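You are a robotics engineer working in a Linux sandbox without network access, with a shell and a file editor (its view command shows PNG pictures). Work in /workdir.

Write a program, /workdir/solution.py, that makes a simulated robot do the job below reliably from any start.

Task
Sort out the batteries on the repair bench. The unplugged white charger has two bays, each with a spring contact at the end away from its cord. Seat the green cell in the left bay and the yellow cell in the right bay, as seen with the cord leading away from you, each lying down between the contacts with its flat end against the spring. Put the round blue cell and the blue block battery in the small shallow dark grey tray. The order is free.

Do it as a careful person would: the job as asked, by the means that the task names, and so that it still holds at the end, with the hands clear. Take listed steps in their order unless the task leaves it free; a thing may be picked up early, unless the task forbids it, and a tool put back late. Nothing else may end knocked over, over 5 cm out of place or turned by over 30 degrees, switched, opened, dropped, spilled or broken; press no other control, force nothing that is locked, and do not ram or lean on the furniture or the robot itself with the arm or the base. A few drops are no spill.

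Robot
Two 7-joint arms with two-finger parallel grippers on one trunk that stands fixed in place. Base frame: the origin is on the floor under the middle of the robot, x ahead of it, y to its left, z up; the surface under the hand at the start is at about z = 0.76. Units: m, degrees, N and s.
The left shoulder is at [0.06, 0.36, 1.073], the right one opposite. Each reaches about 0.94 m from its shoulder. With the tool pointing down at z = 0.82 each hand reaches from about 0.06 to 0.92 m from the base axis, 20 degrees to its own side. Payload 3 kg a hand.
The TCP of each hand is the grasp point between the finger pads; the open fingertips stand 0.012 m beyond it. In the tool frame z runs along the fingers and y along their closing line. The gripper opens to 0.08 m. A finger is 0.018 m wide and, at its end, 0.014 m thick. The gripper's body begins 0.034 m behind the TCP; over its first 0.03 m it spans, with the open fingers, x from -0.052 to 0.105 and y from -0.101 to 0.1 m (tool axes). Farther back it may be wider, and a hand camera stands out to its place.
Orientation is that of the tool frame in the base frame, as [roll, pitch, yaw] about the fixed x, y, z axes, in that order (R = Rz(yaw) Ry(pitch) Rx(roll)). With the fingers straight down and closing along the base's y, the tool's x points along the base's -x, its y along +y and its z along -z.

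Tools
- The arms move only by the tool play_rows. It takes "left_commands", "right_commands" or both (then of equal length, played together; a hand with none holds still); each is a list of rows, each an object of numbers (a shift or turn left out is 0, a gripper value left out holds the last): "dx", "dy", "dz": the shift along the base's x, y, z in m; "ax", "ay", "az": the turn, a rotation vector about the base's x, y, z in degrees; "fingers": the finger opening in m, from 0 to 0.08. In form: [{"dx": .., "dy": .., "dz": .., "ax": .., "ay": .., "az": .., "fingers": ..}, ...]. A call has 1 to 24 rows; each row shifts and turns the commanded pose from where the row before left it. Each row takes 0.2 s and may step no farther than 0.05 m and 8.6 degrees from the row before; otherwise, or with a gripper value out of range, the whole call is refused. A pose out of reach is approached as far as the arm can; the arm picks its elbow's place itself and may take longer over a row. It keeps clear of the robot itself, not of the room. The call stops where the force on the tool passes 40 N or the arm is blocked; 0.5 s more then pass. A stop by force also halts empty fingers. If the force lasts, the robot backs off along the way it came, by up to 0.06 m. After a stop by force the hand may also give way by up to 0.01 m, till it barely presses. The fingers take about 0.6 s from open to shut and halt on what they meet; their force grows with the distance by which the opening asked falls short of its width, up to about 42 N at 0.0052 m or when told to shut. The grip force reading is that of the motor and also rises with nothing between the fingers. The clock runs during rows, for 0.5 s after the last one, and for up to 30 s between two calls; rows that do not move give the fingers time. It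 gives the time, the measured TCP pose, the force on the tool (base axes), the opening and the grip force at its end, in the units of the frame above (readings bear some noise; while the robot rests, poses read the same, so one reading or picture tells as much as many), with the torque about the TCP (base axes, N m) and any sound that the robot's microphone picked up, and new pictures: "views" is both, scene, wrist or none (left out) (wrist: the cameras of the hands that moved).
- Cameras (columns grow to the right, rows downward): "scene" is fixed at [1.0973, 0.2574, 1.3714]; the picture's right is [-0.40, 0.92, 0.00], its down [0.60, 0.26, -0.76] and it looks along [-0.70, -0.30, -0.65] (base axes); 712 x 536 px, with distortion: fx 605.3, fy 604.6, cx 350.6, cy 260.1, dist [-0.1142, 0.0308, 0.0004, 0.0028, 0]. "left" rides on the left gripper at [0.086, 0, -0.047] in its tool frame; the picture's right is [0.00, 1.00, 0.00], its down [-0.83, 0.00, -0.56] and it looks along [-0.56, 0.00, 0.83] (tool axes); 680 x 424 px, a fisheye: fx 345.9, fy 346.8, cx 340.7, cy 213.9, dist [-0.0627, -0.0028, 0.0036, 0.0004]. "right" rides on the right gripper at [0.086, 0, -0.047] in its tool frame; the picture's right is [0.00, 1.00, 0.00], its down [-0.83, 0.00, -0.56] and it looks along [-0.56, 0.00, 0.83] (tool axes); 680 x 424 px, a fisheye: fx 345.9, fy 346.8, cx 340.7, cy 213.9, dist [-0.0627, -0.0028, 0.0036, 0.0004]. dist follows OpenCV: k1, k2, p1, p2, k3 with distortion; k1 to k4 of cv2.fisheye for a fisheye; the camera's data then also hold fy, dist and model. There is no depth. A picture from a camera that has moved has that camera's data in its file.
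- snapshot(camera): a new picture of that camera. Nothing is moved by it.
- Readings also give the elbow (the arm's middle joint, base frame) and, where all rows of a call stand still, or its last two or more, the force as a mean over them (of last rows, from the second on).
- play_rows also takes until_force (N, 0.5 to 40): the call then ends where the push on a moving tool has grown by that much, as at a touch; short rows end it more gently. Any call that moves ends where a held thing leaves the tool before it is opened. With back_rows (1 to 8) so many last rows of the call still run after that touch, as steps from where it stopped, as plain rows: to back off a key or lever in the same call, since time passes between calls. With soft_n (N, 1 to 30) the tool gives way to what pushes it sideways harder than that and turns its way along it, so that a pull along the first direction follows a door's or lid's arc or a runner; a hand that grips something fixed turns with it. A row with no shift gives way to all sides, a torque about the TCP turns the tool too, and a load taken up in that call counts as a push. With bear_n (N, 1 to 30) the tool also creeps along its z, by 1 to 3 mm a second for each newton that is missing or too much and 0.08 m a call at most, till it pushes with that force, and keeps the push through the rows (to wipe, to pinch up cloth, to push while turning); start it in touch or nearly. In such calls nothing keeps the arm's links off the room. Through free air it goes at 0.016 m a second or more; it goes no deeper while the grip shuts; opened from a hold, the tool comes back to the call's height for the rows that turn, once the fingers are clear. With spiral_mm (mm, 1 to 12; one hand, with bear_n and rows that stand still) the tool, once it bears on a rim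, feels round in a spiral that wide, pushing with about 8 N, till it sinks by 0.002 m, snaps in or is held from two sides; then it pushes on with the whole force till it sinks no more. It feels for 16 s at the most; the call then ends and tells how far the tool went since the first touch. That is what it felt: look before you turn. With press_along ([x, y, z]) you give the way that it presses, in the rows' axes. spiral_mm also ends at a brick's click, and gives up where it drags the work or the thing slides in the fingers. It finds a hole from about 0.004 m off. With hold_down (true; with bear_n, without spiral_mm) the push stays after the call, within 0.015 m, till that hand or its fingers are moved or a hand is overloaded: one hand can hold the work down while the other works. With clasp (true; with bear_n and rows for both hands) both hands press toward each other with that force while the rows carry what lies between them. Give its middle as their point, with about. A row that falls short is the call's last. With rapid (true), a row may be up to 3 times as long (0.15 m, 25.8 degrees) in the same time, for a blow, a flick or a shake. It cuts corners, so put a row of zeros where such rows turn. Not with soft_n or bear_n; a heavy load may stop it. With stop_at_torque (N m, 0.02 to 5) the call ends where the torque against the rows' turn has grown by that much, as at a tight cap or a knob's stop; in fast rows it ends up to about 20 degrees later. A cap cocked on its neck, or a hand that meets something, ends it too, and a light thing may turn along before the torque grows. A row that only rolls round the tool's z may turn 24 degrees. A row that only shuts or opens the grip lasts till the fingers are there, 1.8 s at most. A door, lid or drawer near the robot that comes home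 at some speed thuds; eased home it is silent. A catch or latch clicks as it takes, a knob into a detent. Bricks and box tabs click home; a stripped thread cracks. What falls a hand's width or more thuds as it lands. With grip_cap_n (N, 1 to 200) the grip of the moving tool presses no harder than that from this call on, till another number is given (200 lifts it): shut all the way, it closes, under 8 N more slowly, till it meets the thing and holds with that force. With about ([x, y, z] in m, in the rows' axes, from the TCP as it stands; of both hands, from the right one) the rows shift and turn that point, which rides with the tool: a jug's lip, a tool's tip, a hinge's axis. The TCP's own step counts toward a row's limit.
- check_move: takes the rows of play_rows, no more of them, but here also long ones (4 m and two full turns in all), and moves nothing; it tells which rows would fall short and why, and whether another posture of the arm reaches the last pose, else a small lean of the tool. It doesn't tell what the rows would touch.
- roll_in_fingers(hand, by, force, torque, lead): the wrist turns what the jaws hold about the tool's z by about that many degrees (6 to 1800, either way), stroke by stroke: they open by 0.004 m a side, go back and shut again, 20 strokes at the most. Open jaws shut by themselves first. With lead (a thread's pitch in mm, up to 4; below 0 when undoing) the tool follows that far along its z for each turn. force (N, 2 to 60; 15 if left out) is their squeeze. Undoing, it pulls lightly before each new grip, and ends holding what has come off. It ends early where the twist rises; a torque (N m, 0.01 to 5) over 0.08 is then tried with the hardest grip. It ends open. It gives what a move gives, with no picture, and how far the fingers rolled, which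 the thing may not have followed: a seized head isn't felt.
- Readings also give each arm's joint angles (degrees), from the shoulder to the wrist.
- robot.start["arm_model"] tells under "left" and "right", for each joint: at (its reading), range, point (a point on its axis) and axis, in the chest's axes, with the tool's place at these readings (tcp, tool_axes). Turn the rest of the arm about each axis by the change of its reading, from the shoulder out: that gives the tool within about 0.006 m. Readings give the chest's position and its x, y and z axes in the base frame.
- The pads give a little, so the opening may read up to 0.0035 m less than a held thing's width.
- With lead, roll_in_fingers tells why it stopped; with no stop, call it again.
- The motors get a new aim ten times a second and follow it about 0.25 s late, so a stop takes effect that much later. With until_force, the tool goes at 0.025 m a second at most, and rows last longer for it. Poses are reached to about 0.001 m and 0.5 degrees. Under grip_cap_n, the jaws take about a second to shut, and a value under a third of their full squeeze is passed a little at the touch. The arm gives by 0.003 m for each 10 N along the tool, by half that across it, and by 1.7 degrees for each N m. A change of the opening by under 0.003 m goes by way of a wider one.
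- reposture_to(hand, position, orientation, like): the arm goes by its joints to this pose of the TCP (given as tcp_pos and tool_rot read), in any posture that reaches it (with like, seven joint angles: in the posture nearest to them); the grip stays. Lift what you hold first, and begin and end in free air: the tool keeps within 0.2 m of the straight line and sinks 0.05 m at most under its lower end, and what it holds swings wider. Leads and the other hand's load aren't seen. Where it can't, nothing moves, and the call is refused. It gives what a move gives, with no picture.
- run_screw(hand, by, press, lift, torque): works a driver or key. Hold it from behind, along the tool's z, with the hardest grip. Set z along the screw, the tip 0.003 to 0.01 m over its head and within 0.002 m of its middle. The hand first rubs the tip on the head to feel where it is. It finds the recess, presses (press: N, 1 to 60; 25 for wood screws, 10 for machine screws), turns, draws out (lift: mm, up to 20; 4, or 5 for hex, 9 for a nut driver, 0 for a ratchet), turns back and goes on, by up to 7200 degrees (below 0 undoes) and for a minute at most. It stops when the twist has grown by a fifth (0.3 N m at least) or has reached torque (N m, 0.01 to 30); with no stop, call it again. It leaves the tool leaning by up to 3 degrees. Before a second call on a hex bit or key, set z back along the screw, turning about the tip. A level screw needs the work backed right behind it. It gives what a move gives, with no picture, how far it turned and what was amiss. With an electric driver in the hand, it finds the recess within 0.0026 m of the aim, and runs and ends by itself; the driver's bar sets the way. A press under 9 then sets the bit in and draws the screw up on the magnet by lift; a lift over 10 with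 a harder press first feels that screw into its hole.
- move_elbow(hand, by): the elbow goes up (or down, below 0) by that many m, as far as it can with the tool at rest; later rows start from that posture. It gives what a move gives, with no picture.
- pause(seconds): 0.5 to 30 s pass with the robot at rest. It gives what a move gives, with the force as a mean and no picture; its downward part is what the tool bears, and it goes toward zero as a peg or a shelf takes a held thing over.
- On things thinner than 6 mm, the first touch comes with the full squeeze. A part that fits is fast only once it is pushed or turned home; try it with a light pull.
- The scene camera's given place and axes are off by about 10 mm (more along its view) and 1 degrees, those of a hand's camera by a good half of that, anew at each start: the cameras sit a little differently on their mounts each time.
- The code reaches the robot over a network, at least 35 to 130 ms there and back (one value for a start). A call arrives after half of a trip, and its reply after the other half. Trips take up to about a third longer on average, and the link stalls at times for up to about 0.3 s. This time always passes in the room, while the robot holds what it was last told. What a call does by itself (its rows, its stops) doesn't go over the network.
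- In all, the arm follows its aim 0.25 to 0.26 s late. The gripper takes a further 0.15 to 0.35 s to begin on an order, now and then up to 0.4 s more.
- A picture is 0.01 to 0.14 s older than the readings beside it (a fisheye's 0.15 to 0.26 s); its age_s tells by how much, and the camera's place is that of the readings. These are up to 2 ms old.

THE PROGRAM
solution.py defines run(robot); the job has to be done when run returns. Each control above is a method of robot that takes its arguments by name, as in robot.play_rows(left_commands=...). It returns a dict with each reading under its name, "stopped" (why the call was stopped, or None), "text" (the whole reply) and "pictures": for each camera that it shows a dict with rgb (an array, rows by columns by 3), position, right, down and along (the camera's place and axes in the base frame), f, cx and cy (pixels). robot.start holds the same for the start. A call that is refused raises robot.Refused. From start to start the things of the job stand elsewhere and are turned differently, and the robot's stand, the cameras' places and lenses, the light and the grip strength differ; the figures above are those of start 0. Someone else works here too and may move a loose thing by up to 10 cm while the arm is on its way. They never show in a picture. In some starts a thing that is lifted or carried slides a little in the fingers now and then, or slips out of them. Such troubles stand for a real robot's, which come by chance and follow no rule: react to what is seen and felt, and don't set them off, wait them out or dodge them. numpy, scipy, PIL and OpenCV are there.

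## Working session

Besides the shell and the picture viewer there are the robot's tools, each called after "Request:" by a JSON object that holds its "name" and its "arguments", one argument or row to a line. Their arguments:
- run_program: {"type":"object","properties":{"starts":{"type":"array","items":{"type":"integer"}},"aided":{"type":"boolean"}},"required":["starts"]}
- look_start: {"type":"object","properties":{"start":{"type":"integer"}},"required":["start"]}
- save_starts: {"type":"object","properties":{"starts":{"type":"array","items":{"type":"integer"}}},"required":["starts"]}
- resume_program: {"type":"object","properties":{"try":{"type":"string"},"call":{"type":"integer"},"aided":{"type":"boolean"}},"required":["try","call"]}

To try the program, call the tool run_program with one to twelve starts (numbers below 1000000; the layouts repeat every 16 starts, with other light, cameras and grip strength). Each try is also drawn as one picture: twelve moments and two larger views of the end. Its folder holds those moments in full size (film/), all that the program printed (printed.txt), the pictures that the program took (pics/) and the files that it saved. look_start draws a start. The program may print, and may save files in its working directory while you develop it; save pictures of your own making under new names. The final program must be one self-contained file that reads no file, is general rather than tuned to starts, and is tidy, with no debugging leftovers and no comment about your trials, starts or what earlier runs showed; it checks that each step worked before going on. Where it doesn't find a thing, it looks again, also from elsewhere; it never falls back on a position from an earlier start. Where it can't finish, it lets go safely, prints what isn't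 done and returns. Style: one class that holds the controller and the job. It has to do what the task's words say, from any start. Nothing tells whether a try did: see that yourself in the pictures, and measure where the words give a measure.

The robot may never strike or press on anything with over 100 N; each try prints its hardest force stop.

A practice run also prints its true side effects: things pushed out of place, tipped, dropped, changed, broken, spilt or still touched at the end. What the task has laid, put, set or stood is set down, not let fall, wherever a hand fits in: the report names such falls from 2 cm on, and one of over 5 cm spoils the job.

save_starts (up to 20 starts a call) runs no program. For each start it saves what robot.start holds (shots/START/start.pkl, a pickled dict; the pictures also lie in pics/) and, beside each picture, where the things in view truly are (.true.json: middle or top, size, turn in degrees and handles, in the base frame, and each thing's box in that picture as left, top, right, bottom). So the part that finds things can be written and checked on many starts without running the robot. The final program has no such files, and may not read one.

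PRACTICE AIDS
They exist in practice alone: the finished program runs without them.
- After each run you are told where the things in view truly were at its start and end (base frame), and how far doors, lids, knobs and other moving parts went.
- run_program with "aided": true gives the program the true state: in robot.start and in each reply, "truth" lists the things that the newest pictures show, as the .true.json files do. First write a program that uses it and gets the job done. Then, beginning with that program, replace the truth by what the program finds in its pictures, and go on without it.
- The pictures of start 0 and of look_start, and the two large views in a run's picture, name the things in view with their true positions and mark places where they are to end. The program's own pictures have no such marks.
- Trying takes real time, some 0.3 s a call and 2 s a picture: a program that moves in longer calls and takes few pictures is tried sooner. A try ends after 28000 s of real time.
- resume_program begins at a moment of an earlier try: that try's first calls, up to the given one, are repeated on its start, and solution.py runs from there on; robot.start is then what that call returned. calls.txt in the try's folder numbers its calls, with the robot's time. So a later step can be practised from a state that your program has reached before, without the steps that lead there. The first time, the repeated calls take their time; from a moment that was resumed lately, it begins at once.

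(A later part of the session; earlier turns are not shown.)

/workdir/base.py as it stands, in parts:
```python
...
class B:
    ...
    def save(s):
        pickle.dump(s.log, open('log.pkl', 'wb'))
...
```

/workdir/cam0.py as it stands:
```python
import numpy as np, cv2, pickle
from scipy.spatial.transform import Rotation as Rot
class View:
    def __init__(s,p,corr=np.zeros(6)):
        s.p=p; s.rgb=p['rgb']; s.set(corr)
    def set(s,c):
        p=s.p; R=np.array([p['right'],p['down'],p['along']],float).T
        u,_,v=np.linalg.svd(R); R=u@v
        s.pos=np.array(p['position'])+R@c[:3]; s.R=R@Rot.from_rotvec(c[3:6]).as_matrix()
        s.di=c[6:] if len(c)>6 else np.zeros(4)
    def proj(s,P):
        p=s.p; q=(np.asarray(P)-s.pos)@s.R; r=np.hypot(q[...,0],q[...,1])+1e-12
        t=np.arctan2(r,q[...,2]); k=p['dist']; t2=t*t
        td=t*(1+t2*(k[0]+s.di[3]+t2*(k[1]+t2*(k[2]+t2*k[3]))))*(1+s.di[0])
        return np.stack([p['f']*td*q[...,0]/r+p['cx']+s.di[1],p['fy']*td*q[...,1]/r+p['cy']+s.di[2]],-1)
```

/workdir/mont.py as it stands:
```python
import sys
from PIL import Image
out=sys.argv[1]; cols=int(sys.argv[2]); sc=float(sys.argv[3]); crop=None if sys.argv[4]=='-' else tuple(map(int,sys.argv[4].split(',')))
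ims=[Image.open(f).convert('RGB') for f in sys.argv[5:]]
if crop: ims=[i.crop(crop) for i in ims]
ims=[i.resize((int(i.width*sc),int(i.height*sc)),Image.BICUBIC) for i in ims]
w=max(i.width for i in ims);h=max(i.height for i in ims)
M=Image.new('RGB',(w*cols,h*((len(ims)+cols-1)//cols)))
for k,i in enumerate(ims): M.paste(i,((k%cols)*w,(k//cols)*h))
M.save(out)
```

```bash
cd /workdir && D=$(ls -d runs/* | tail -1); head -40 $D/printed.txt; python3 mont.py v/a.png 2 1 - $(ls $D/pics/*right.png | tail -n 2)
```

```text
6 [-23.2  -0.    5.8] (0.0006, 0.732, [1.43, -0.15, 0.08])
9 [-23.9  -0.4   9.6] (0.0005, 0.732, [1.36, 0.25, 0.52])
9 [-23.9  -0.4   9.6] (0.0005, 0.732, [1.54, 0.17, 0.7])
9 [-24.6  -0.9   9.6] (0.001, 0.732, [2.11, 0.53, 0.68])
11 [-25.1  -0.3  11.5] (0.0006, 0.732, [1.59, -0.08, 0.98])
13 [-26.3  -0.1  13.3] (0.0005, 0.732, [1.32, 0.05, 0.74])
13 [-26.4  -0.1  13.3] (0.0005, 0.732, [1.39, 0.0, 0.68])
13 [-27.1   0.2  13.5] (0.0013, 0.731, [1.95, -0.55, 0.59])
15 [-27.7   0.   15.1] (0.0005, 0.732, [1.22, 0.0, 0.57])
15 [-28.2   0.4  15.4] (0.0009, 0.731, [1.91, -0.42, 1.01])
nub [22.7 -0.1 10. ] (-0.0, 0.732, [0.13, 0.17, -0.02])
nub [22.7 -0.1 10. ] (-0.0, 0.732, [0.14, 0.02, -0.32])
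nub [23.4 -0.  10.5] (-0.0, 0.732, [-0.01, 0.12, -0.51])
nub [23.4 -0.  10.5] (-0.0, 0.732, [0.07, -0.13, -0.21])
nub [24.7 -0.1 10.5] (-0.0, 0.732, [-0.69, 0.18, -0.09])
nub [24.7 -0.1 10.5] (-0.0, 0.732, [-0.35, -0.13, -0.19])
nub [25.1  0.2 10.7] (-0.0, 0.733, [-2.51, -0.5, 0.55])
-17 [25.6 -0.8 11.1] [-24.8  -0.7  19. ] (-0.0, 0.733, [-0.95, 0.04, 0.07])
-16 [24.8  0.4 10.5] [-25.7   0.2  17.5] (-0.0, 0.733, [0.05, -0.07, -0.21])
-15 [25.1 -0.5 10.8] [-25.5  -0.7  17.4] (-0.0, 0.733, [-0.01, 0.2, -0.26])
-14 [24.9  0.1 10.8] [-25.8   0.4  16.1] (-0.0, 0.733, [0.16, 0.15, -0.33])
-13 [25.   0.3 11.2] [-25.8   0.2  15.5] (-0.0, 0.733, [-0.02, -0.09, -0.24])
-12 [25.1  0.2 11.1] [-25.8   0.5  14.8] (-0.0, 0.733, [0.16, 0.01, -0.23])
-11 [25.1  0.1 11.4] [-25.8  -0.1  14. ] (-0.0, 0.733, [0.49, -0.29, -0.08])
-10 [25.5 -0.  11.5] [-25.5  -0.1  13.2] (0.0004, 0.733, [-0.25, 0.2, 1.82])
-9 [25.5 -0.1 11.2] [-25.5  -0.2  12. ] (0.0011, 0.732, [-0.18, -0.05, 1.75])
-8 [25.2 -0.9 10.2] [-25.8  -0.5  10.1] (0.0021, 0.731, [2.59, -0.73, 1.73])
-7 [24.8 -0.1 10.8] [-26.2  -0.3  10.4] (0.0023, 0.73, [2.38, -0.72, 1.23])
-6 [24.9  1.5 11.8] [-26.    1.3   9.8] (0.002, 0.73, [1.07, -0.29, 2.41])
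-5 [24.9 -1.5  9.8] [-26.1  -1.4   7. ] (0.0025, 0.73, [-0.84, 0.94, 0.23])
-4 [24.7  0.9 10.7] [-26.2   1.1   7.4] (0.0023, 0.73, [-0.82, -1.01, -1.26])
-3 [25.4 -0.4 11.4] [-25.4  -0.6   6.7] (0.0022, 0.731, [-0.11, -0.32, -1.31])
-2 [25.3  0.3 11.4] [-25.5   0.3   6.1] (0.0021, 0.731, [0.08, -0.35, 0.18])
-1 [25.3  0.1 11.4] [-25.3   0.1   5.2] (0.002, 0.731, [-0.48, 0.04, 1.06])
0 [25.2  0.5 10.8] [-25.3   0.5   3.7] (0.002, 0.731, [0.08, 0.47, 1.37])
      cell [0.758, -0.075, 0.797] -90.0 1 [0.79, 0.804] spr [0.002, -0.0] chg [([0.78, -0.051, 0.779], -90.0)]
   EXTRA {'stopped in row 6 (right hand)': "the force on the tool changed by as much as was asked; the commanded pose now lies on the row's line, as far along as the tool got"}
STOP stopped in row 6 (right hand): the force on the tool changed by as much as was asked; the commanded pose now lies on the row's line, as far along as the tool got
down t 186.1 cmd [ 0.7561 -0.075   0.805 ] pos [0.7561, -0.0745, 0.8048] [-180.0, 12.0, -179.9] F [1.1, 1.1, 0.7] T [0.0, -0.01, -0.06] w 0.0128 41.9 q4 84.0
[25.1  0.5 10.8] [-25.4   0.5   3.7]
```

View /workdir/v/a.png

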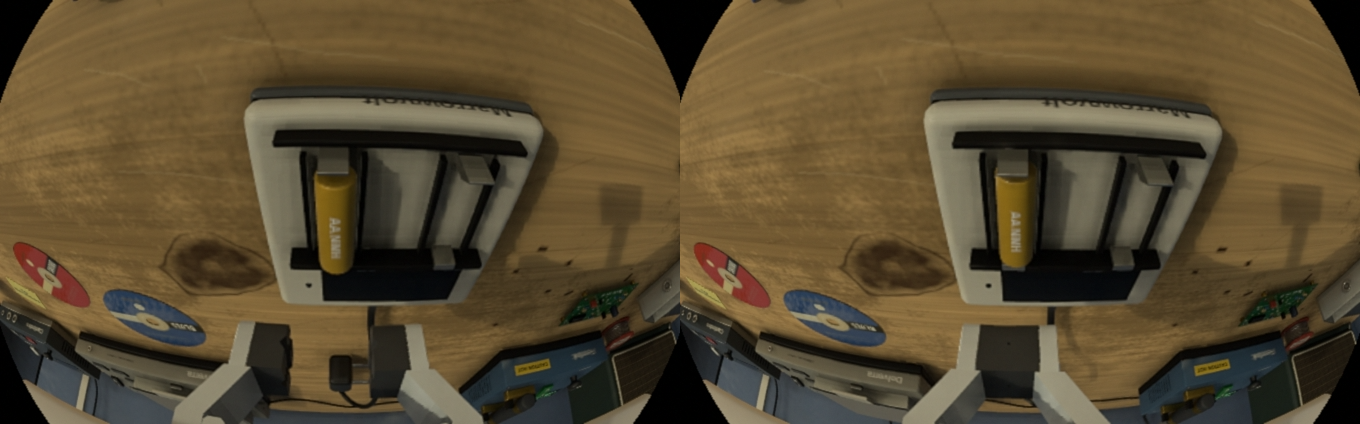

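Request:
{"name": "save_starts", "arguments": {
  "starts": [16,17,18,19,20,21,22,23,24,25,26,27,28,29,30,31,32,33,34,35]
}}

```text
shots/16: start.pkl, pics/000_scene.true.json, pics/000_right.true.json, pics/000_left.true.json
shots/17: start.pkl, pics/000_scene.true.json, pics/000_right.true.json, pics/000_left.true.json
shots/18: start.pkl, pics/000_scene.true.json, pics/000_right.true.json, pics/000_left.true.json
shots/19: start.pkl, pics/000_scene.true.json, pics/000_right.true.json, pics/000_left.true.json
shots/20: start.pkl, pics/000_scene.true.json, pics/000_right.true.json, pics/000_left.true.json
shots/21: start.pkl, pics/000_scene.true.json, pics/000_right.true.json, pics/000_left.true.json
shots/22: start.pkl, pics/000_scene.true.json, pics/000_right.true.json, pics/000_left.true.json
shots/23: start.pkl, pics/000_scene.true.json, pics/000_right.true.json, pics/000_left.true.json
shots/24: start.pkl, pics/000_scene.true.json, pics/000_right.true.json, pics/000_left.true.json
shots/25: start.pkl, pics/000_scene.true.json, pics/000_right.true.json, pics/000_left.true.json
shots/26: start.pkl, pics/000_scene.true.json, pics/000_right.true.json, pics/000_left.true.json
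shots/27: start.pkl, pics/000_scene.true.json, pics/000_right.true.json, pics/000_left.true.json
shots/28: start.pkl, pics/000_scene.true.json, pics/000_right.true.json, pics/000_left.true.json
shots/29: start.pkl, pics/000_scene.true.json, pics/000_right.true.json, pics/000_left.true.json
shots/30: start.pkl, pics/000_scene.true.json, pics/000_right.true.json, pics/000_left.true.json
shots/31: start.pkl, pics/000_scene.true.json, pics/000_right.true.json, pics/000_left.true.json
shots/32: start.pkl, pics/000_scene.true.json, pics/000_right.true.json, pics/000_left.true.json
shots/33: start.pkl, pics/000_scene.true.json, pics/000_right.true.json, pics/000_left.true.json
shots/34: start.pkl, pics/000_scene.true.json, pics/000_right.true.json, pics/000_left.true.json
shots/35: start.pkl, pics/000_scene.true.json, pics/000_right.true.json, pics/000_left.true.json
```

Request:
{"name": "save_starts", "arguments": {
  "starts": [36,37,38,39,40,41,42,43,44,45,46,47,48,49,50,51,52,53,54,55]
}}

```text
shots/36: start.pkl, pics/000_scene.true.json, pics/000_right.true.json, pics/000_left.true.json
shots/37: start.pkl, pics/000_scene.true.json, pics/000_right.true.json, pics/000_left.true.json
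shots/38: start.pkl, pics/000_scene.true.json, pics/000_right.true.json, pics/000_left.true.json
shots/39: start.pkl, pics/000_scene.true.json, pics/000_right.true.json, pics/000_left.true.json
shots/40: start.pkl, pics/000_scene.true.json, pics/000_right.true.json, pics/000_left.true.json
shots/41: start.pkl, pics/000_scene.true.json, pics/000_right.true.json, pics/000_left.true.json
shots/42: start.pkl, pics/000_scene.true.json, pics/000_right.true.json, pics/000_left.true.json
shots/43: start.pkl, pics/000_scene.true.json, pics/000_right.true.json, pics/000_left.true.json
shots/44: start.pkl, pics/000_scene.true.json, pics/000_right.true.json, pics/000_left.true.json
shots/45: start.pkl, pics/000_scene.true.json, pics/000_right.true.json, pics/000_left.true.json
shots/46: start.pkl, pics/000_scene.true.json, pics/000_right.true.json, pics/000_left.true.json
shots/47: start.pkl, pics/000_scene.true.json, pics/000_right.true.json, pics/000_left.true.json
shots/48: start.pkl, pics/000_scene.true.json, pics/000_right.true.json, pics/000_left.true.json
shots/49: start.pkl, pics/000_scene.true.json, pics/000_right.true.json, pics/000_left.true.json
shots/50: start.pkl, pics/000_scene.true.json, pics/000_right.true.json, pics/000_left.true.json
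shots/51: start.pkl, pics/000_scene.true.json, pics/000_right.true.json, pics/000_left.true.json
shots/52: start.pkl, pics/000_scene.true.json, pics/000_right.true.json, pics/000_left.true.json
shots/53: start.pkl, pics/000_scene.true.json, pics/000_right.true.json, pics/000_left.true.json
shots/54: start.pkl, pics/000_scene.true.json, pics/000_right.true.json, pics/000_left.true.json
shots/55: start.pkl, pics/000_scene.true.json, pics/000_right.true.json, pics/000_left.true.json
```

```bash
cd /workdir
python3 - <<'E'
import pickle,json,numpy as np
from PIL import Image
for s in range(0,56):
    d=pickle.load(open(f'shots/{s}/start.pkl','rb'))
    T=json.load(open(f'shots/{s}/pics/000_scene.true.json'))['things']
    o=[]
    for h in('left','right'):
        p=d['pictures'][h]; o.append(str(np.round((p['position']-d[h+'_tcp_pos'])*1000,1))+str(np.median(p['rgb'][100:250,200:480].reshape(-1,3),0).astype(int)))
    if s%2==0 or s<4: print(s,*o,p['along'],T[0]['centre'],T[0]['yaw'])
M=Image.new('RGB',(227*6,141*8))
for i in range(48):
    M.paste(Image.open(f'shots/{i+8}/pics/000_{"right" if i%2 else "left"}.png').resize((227,141),Image.LANCZOS),(i%6*227,i//6*141))
M.save('v/a.png')
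E
```

```text
0 [-85.3   0.   46.8][102  86  51] [-85.3   0.   46.7][116  92  53] [ 5.611e-01 -4.000e-04 -8.277e-01] [0.717, 0.187, 0.767] -129.0
1 [-85.5  -1.   46.6][121  88  47] [-85.5  -0.7  46. ][140 105  57] [ 5.632e-01  2.000e-04 -8.263e-01] [0.697, 0.184, 0.767] -149.0
2 [-86.   -0.8  46.7][140 106  59] [-86.6  -1.   46.4][125  91  50] [ 5.641e-01  5.000e-04 -8.256e-01] [0.706, 0.219, 0.767] 161.0
3 [-85.7  -0.7  46.7][129  98  54] [-85.3  -0.8  46.3][128 101  58] [ 5.624e-01  6.000e-04 -8.268e-01] [0.666, 0.228, 0.767] 134.0
4 [-86.3  -0.6  46.6][182 126  67] [-86.5  -0.5  46.1][134 105  59] [ 0.5624  0.0009 -0.8269] [0.644, 0.196, 0.767] 17.0
6 [-86.    0.7  46.7][131  95  51] [-85.9   0.6  46.6][115  82  43] [ 5.637e-01 -6.000e-04 -8.259e-01] [0.648, 0.163, 0.767] -54.0
8 [-85.8   0.5  46.8][143 103  54] [-85.9   0.6  46.9][138 104  54] [ 5.617e-01 -7.000e-04 -8.273e-01] [0.777, 0.216, 0.767] 95.0
10 [-86.2   0.2  47. ][140 105  57] [-86.3  -0.3  46.6][157 116  62] [ 0.5631 -0.001  -0.8265] [0.767, 0.17, 0.767] 116.0
12 [-86.   -0.7  46.8][111  83  45] [-86.1  -0.6  46.3][149 112  59] [ 0.5616 -0.0022 -0.8274] [0.748, 0.162, 0.767] 75.0
14 [-86.   -0.6  46.9][133  98  53] [-86.5  -0.4  46.6][154 117  62] [ 5.626e-01 -1.000e-04 -8.267e-01] [0.74, 0.151, 0.767] 158.0
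16 [-85.9  -0.4  46.9][120  89  47] [-86.   -0.5  46.6][130 100  55] [ 5.633e-01  2.000e-04 -8.262e-01] [0.717, 0.187, 0.767] -129.0
18 [-79.3  -1.   36.5][149 109  60] [-86.5  -0.9  46.2][138 102  56] [ 0.5627 -0.0011 -0.8267] [0.706, 0.219, 0.767] 161.0
20 [-87.8   0.7  45.3][107  79  42] [-85.2   0.6  46.3][129  97  55] [ 5.628e-01  3.000e-04 -8.266e-01] [0.644, 0.196, 0.767] 17.0
22 [-85.6  -0.5  46.9][119  86  43] [-85.4  -0.9  46.5][130  99  52] [ 5.635e-01  3.000e-04 -8.261e-01] [0.648, 0.163, 0.767] -54.0
24 [-86.6   0.2  46.6][99 74 40] [-86.5   0.4  46.2][127  93  49] [ 5.623e-01 -4.000e-04 -8.270e-01] [0.777, 0.216, 0.767] 95.0
26 [-85.8  -0.8  46.7][141 108  61] [-85.9  -0.8  46.1][166 131  75] [ 0.5633 -0.0018 -0.8262] [0.767, 0.17, 0.767] 116.0
28 [-85.3   0.1  46.8][132  98  51] [-85.1  -0.1  46.5][135 103  55] [ 0.5637 -0.0011 -0.826 ] [0.748, 0.162, 0.767] 75.0
30 [-86.4   0.2  46.9][120  91  48] [-86.4   0.   46.8][124  93  49] [ 5.629e-01 -6.000e-04 -8.266e-01] [0.74, 0.151, 0.767] 158.0
32 [-86.1  -0.3  46.9][122  93  49] [-86.8   0.   46.7][180 134  71] [ 5.621e-01  4.000e-04 -8.271e-01] [0.717, 0.187, 0.767] -129.0
34 [-88.4   0.5  45.8][120  86  46] [-86.3   0.6  46.7][175 127  70] [ 0.5623  0.0014 -0.8269] [0.706, 0.219, 0.767] 161.0
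36 [-85.1  -0.2  46.6][108  82  42] [-85.1  -0.1  46.3][147 114  61] [ 0.5626 -0.     -0.8268] [0.644, 0.196, 0.767] 17.0
38 [-85.3  -0.4  46.8][132 100  53] [-85.6  -0.4  46.5][105  80  43] [ 5.623e-01 -4.000e-04 -8.269e-01] [0.648, 0.163, 0.767] -54.0
40 [-86.3  -0.6  46.7][123  90  49] [-86.   -0.4  46.5][125  92  50] [ 5.620e-01 -1.000e-04 -8.271e-01] [0.777, 0.216, 0.767] 95.0
42 [-86.2  -0.2  46.8][123  94  51] [-86.6  -0.2  47. ][128  92  49] [ 5.627e-01  1.000e-04 -8.266e-01] [0.767, 0.17, 0.767] 116.0
44 [-85.4  -0.5  46.4][131  93  49] [-85.6  -0.9  46.2][147 118  68] [ 5.619e-01 -1.000e-04 -8.272e-01] [0.748, 0.162, 0.767] 75.0
46 [-86.2   0.1  46.8][113  82  44] [-86.8   0.   46.7][140 103  56] [ 5.629e-01  2.000e-04 -8.265e-01] [0.74, 0.151, 0.767] 158.0
48 [-86.1  -0.7  46.7][120  91  49] [-86.   -0.8  46.4][124  94  50] [ 5.623e-01 -3.000e-04 -8.269e-01] [0.717, 0.187, 0.767] -129.0
50 [-86.3  -0.4  46.6][128  92  49] [-86.5  -0.2  46.3][141 104  57] [ 0.5623  0.0013 -0.8269] [0.706, 0.219, 0.767] 161.0
52 [-85.6   0.6  46.4][106  78  41] [-85.3   0.8  46.3][122  89  48] [ 0.562   0.0012 -0.8272] [0.644, 0.196, 0.767] 17.0
54 [-85.2   0.5  46.6][108  78  41] [-84.9   0.3  46.7][152 110  59] [ 0.563  -0.0013 -0.8264] [0.648, 0.163, 0.767] -54.0
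```

View /workdir/v/a.png

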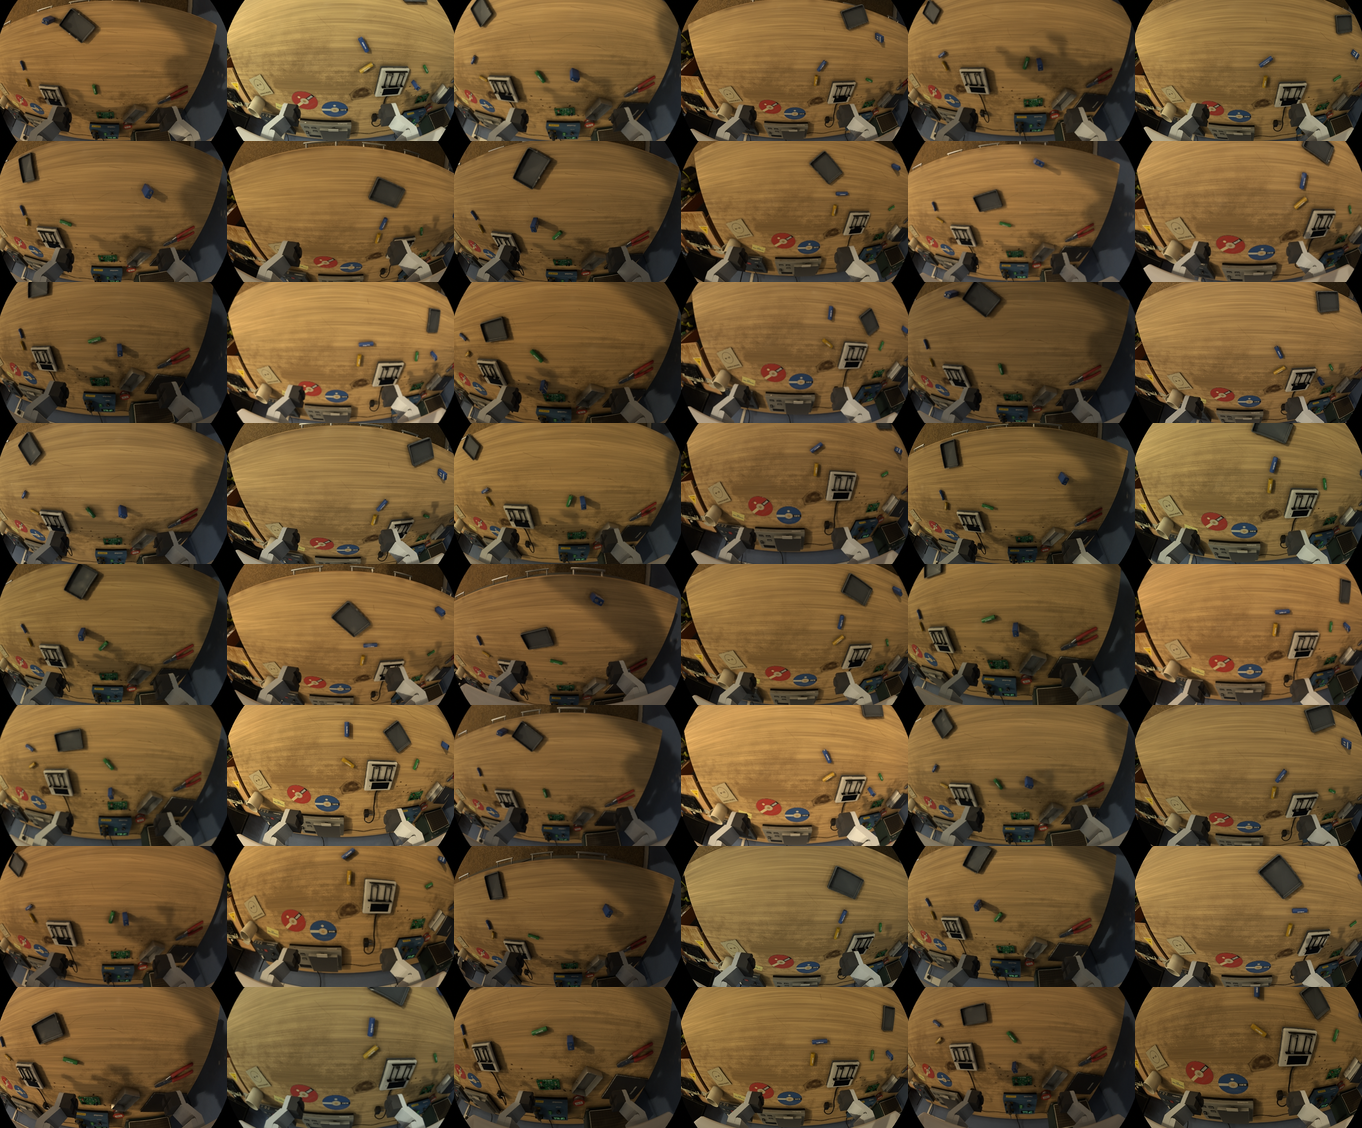

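```bash
cd /workdir && python3 - <<'E'
import pickle,json,numpy as np
from scipy.spatial.transform import Rotation as Rot
seen=set()
for s in range(0,56):
    d=pickle.load(open(f'shots/{s}/start.pkl','rb'))
    for h in('left','right'):
        p=d['pictures'][h]; R=Rot.from_euler('xyz',d[h+'_tool_rot'],degrees=True).as_matrix()
        m=(p['position']-d[h+'_tcp_pos'])@R*1000
        k=(p['rgb'].shape,p['f'],p['cx'],p['model'],tuple(p['dist']))
        if k not in seen or np.abs(m-[85.8,0,-46.6]).max()>1.3 or R[2,2]>-0.9999 or R[0,0]>-0.9999: print(s,h,np.round(m,1),np.round(p['along']@R,3),d[h+'_tcp_pos'],d[h+'_tool_rot'],d[h+'_joint angles'],k[:4])
        seen.add(k)
E
```

```text
0 left [ 85.3   0.  -46.8] [-0.561 -0.     0.828] [0.5047, 0.2828, 1.0081] [-180.0, 0.0, -180.0] [5.2, -11.8, 4.6, 141.9, 1.2, 49.9, 8.9] ((424, 680, 3), 345.9, 340.7, 'fisheye')
18 left [ 79.3  -1.  -36.5] [-0.563 -0.001  0.827] [0.5092, 0.2769, 1.077] [-180.0, 0.0, 180.0] [4.5, -15.8, 5.6, 135.0, 1.8, 60.8, 9.1] ((424, 680, 3), 345.9, 340.7, 'fisheye')
20 left [ 87.8   0.7 -45.3] [-0.563  0.     0.826] [0.5305, 0.261, 1.075] [-180.0, 0.0, 180.0] [6.2, -11.5, 5.4, 130.9, 1.2, 60.6, 10.9] ((424, 680, 3), 345.9, 340.7, 'fisheye')
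25 left [ 82.5  -0.2 -43.4] [-0.562  0.001  0.827] [0.4842, 0.2648, 0.9882] [-180.0, 0.0, 180.0] [6.8, -12.7, 5.9, 146.1, 1.8, 46.6, 11.3] ((424, 680, 3), 345.9, 340.7, 'fisheye')
34 left [ 88.4   0.5 -45.8] [-0.562  0.001  0.827] [0.4628, 0.2666, 1.0055] [-180.0, 0.0, -180.0] [6.5, -18.3, 6.5, 148.7, 2.7, 49.6, 11.0] ((424, 680, 3), 345.9, 340.7, 'fisheye')
45 left [ 87.8  -0.3 -45.8] [-0.562  0.001  0.827] [0.478, 0.2436, 1.0371] [180.0, 0.0, -180.0] [7.2, -17.4, 8.2, 142.7, 3.0, 54.6, 13.2] ((424, 680, 3), 345.9, 340.7, 'fisheye')
```

```bash
cd /workdir && cat > col.py <<'E'
import pickle,json,numpy as np,cv2
from cam0 import *
acc={}
def add(k,v): acc.setdefault(k,[]).append(v)
for s in range(56):
    d=pickle.load(open(f'shots/{s}/start.pkl','rb'))
    T0=json.load(open(f'shots/{s}/pics/000_scene.true.json'))['things']
    cells=[t for t in T0 if t['name']=='rechargeable cell']
    for h in('left','right'):
        v=View(d['pictures'][h]); im=cv2.GaussianBlur(v.rgb.astype(np.float32),(0,0),0.7)+4
        l=np.log(im); ab=np.stack([l[...,0]-l[...,1],l[...,2]-l[...,1],l[...,1]],-1)
        w=np.median(ab[60:260,150:530].reshape(-1,3),0); add('woodabs',w); ab=ab-w
        X,Y=np.meshgrid(np.arange(0.45,0.85,0.004),np.arange(-0.3,0.45,0.004)); ok=np.ones(X.shape,bool)
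        for t in T0:
            if 'size' in t and 'centre' in t: ok&=np.hypot(X-t['centre'][0],Y-t['centre'][1])>max(t['size'])*0.7+0.03+t['size'][2]*1.5
        ok&=(X<0.72)|(abs(Y)<0.2)
        uv=v.proj(np.stack([X[ok],Y[ok],X[ok]*0+0.76],-1)).astype(int); uv=uv[(uv[:,1]>5)&(uv[:,1]<295)&(np.hypot(uv[:,0]-340,uv[:,1]-214)<330)]
        q=ab[uv[:,1],uv[:,0]]; add('wood lo',np.percentile(q,0.1,0)); add('wood hi',np.percentile(q,99.9,0))
        for name,t in list(zip(('green','yellow','blue'),cells))+[(t['name'],t) for t in T0 if t['name'] in('block battery','cell tray','battery charger') and 'centre' in t]:
            c=np.array(t['centre']); 
            if name=='battery charger': c=c+[-0.022,0,0.007]
            u=v.proj(c).astype(int); dist=np.linalg.norm(c-v.pos); r=int(346*0.022/dist)
            if not(r<u[1]<295 and np.hypot(u[0]-340,u[1]-214)<310) or dist>0.45: continue
            q=ab[u[1]-r:u[1]+r,u[0]-r:u[0]+r].reshape(-1,3)
            key={'green':q[:,0],'yellow':q[:,1],'blue':-q[:,1],'block battery':-q[:,1],'cell tray':-q[:,1],'battery charger':-q[:,2]}[name]
            add(name,np.median(q[np.argsort(key)[:int(len(q)*(0.8 if name=='cell tray' else 0.17))]],0))
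np.set_printoptions(precision=2,suppress=True)
for k,a in acc.items():
    a=np.array(a); print(k.ljust(16),len(a),'min',a.min(0),'med',np.median(a,0),'max',a.max(0))
E
python3 col.py
```

```text
woodabs          112 min [ 0.15 -0.64  4.16] med [ 0.28 -0.58  4.63] max [ 0.36 -0.48  4.95]
wood lo          112 min [-0.95 -0.53 -1.94] med [-0.03 -0.05 -0.38] max [-0.01 -0.03 -0.09]
wood hi          112 min [0.02 0.03 0.06] med [0.03 0.05 0.28] max [0.13 0.87 0.53]
green            46 min [-1.   -0.28 -0.81] med [-0.86 -0.19 -0.38] max [-0.61 -0.04  0.01]
block battery    46 min [-0.59  0.07 -1.13] med [-0.51  0.91 -0.73] max [-0.02  0.96 -0.32]
cell tray        62 min [-0.24  0.39 -0.81] med [-0.23  0.42 -0.61] max [-0.21  0.44 -0.23]
yellow           48 min [ 0.02 -0.96 -0.3 ] med [ 0.04 -0.81 -0.02] max [ 0.07 -0.41  0.14]
blue             53 min [-0.54  0.78 -1.08] med [-0.49  0.89 -0.55] max [-0.36  0.93 -0.29]
battery charger  29 min [-0.19  0.31 -0.07] med [-0.18  0.33  0.11] max [-0.16  0.34  0.39]
```

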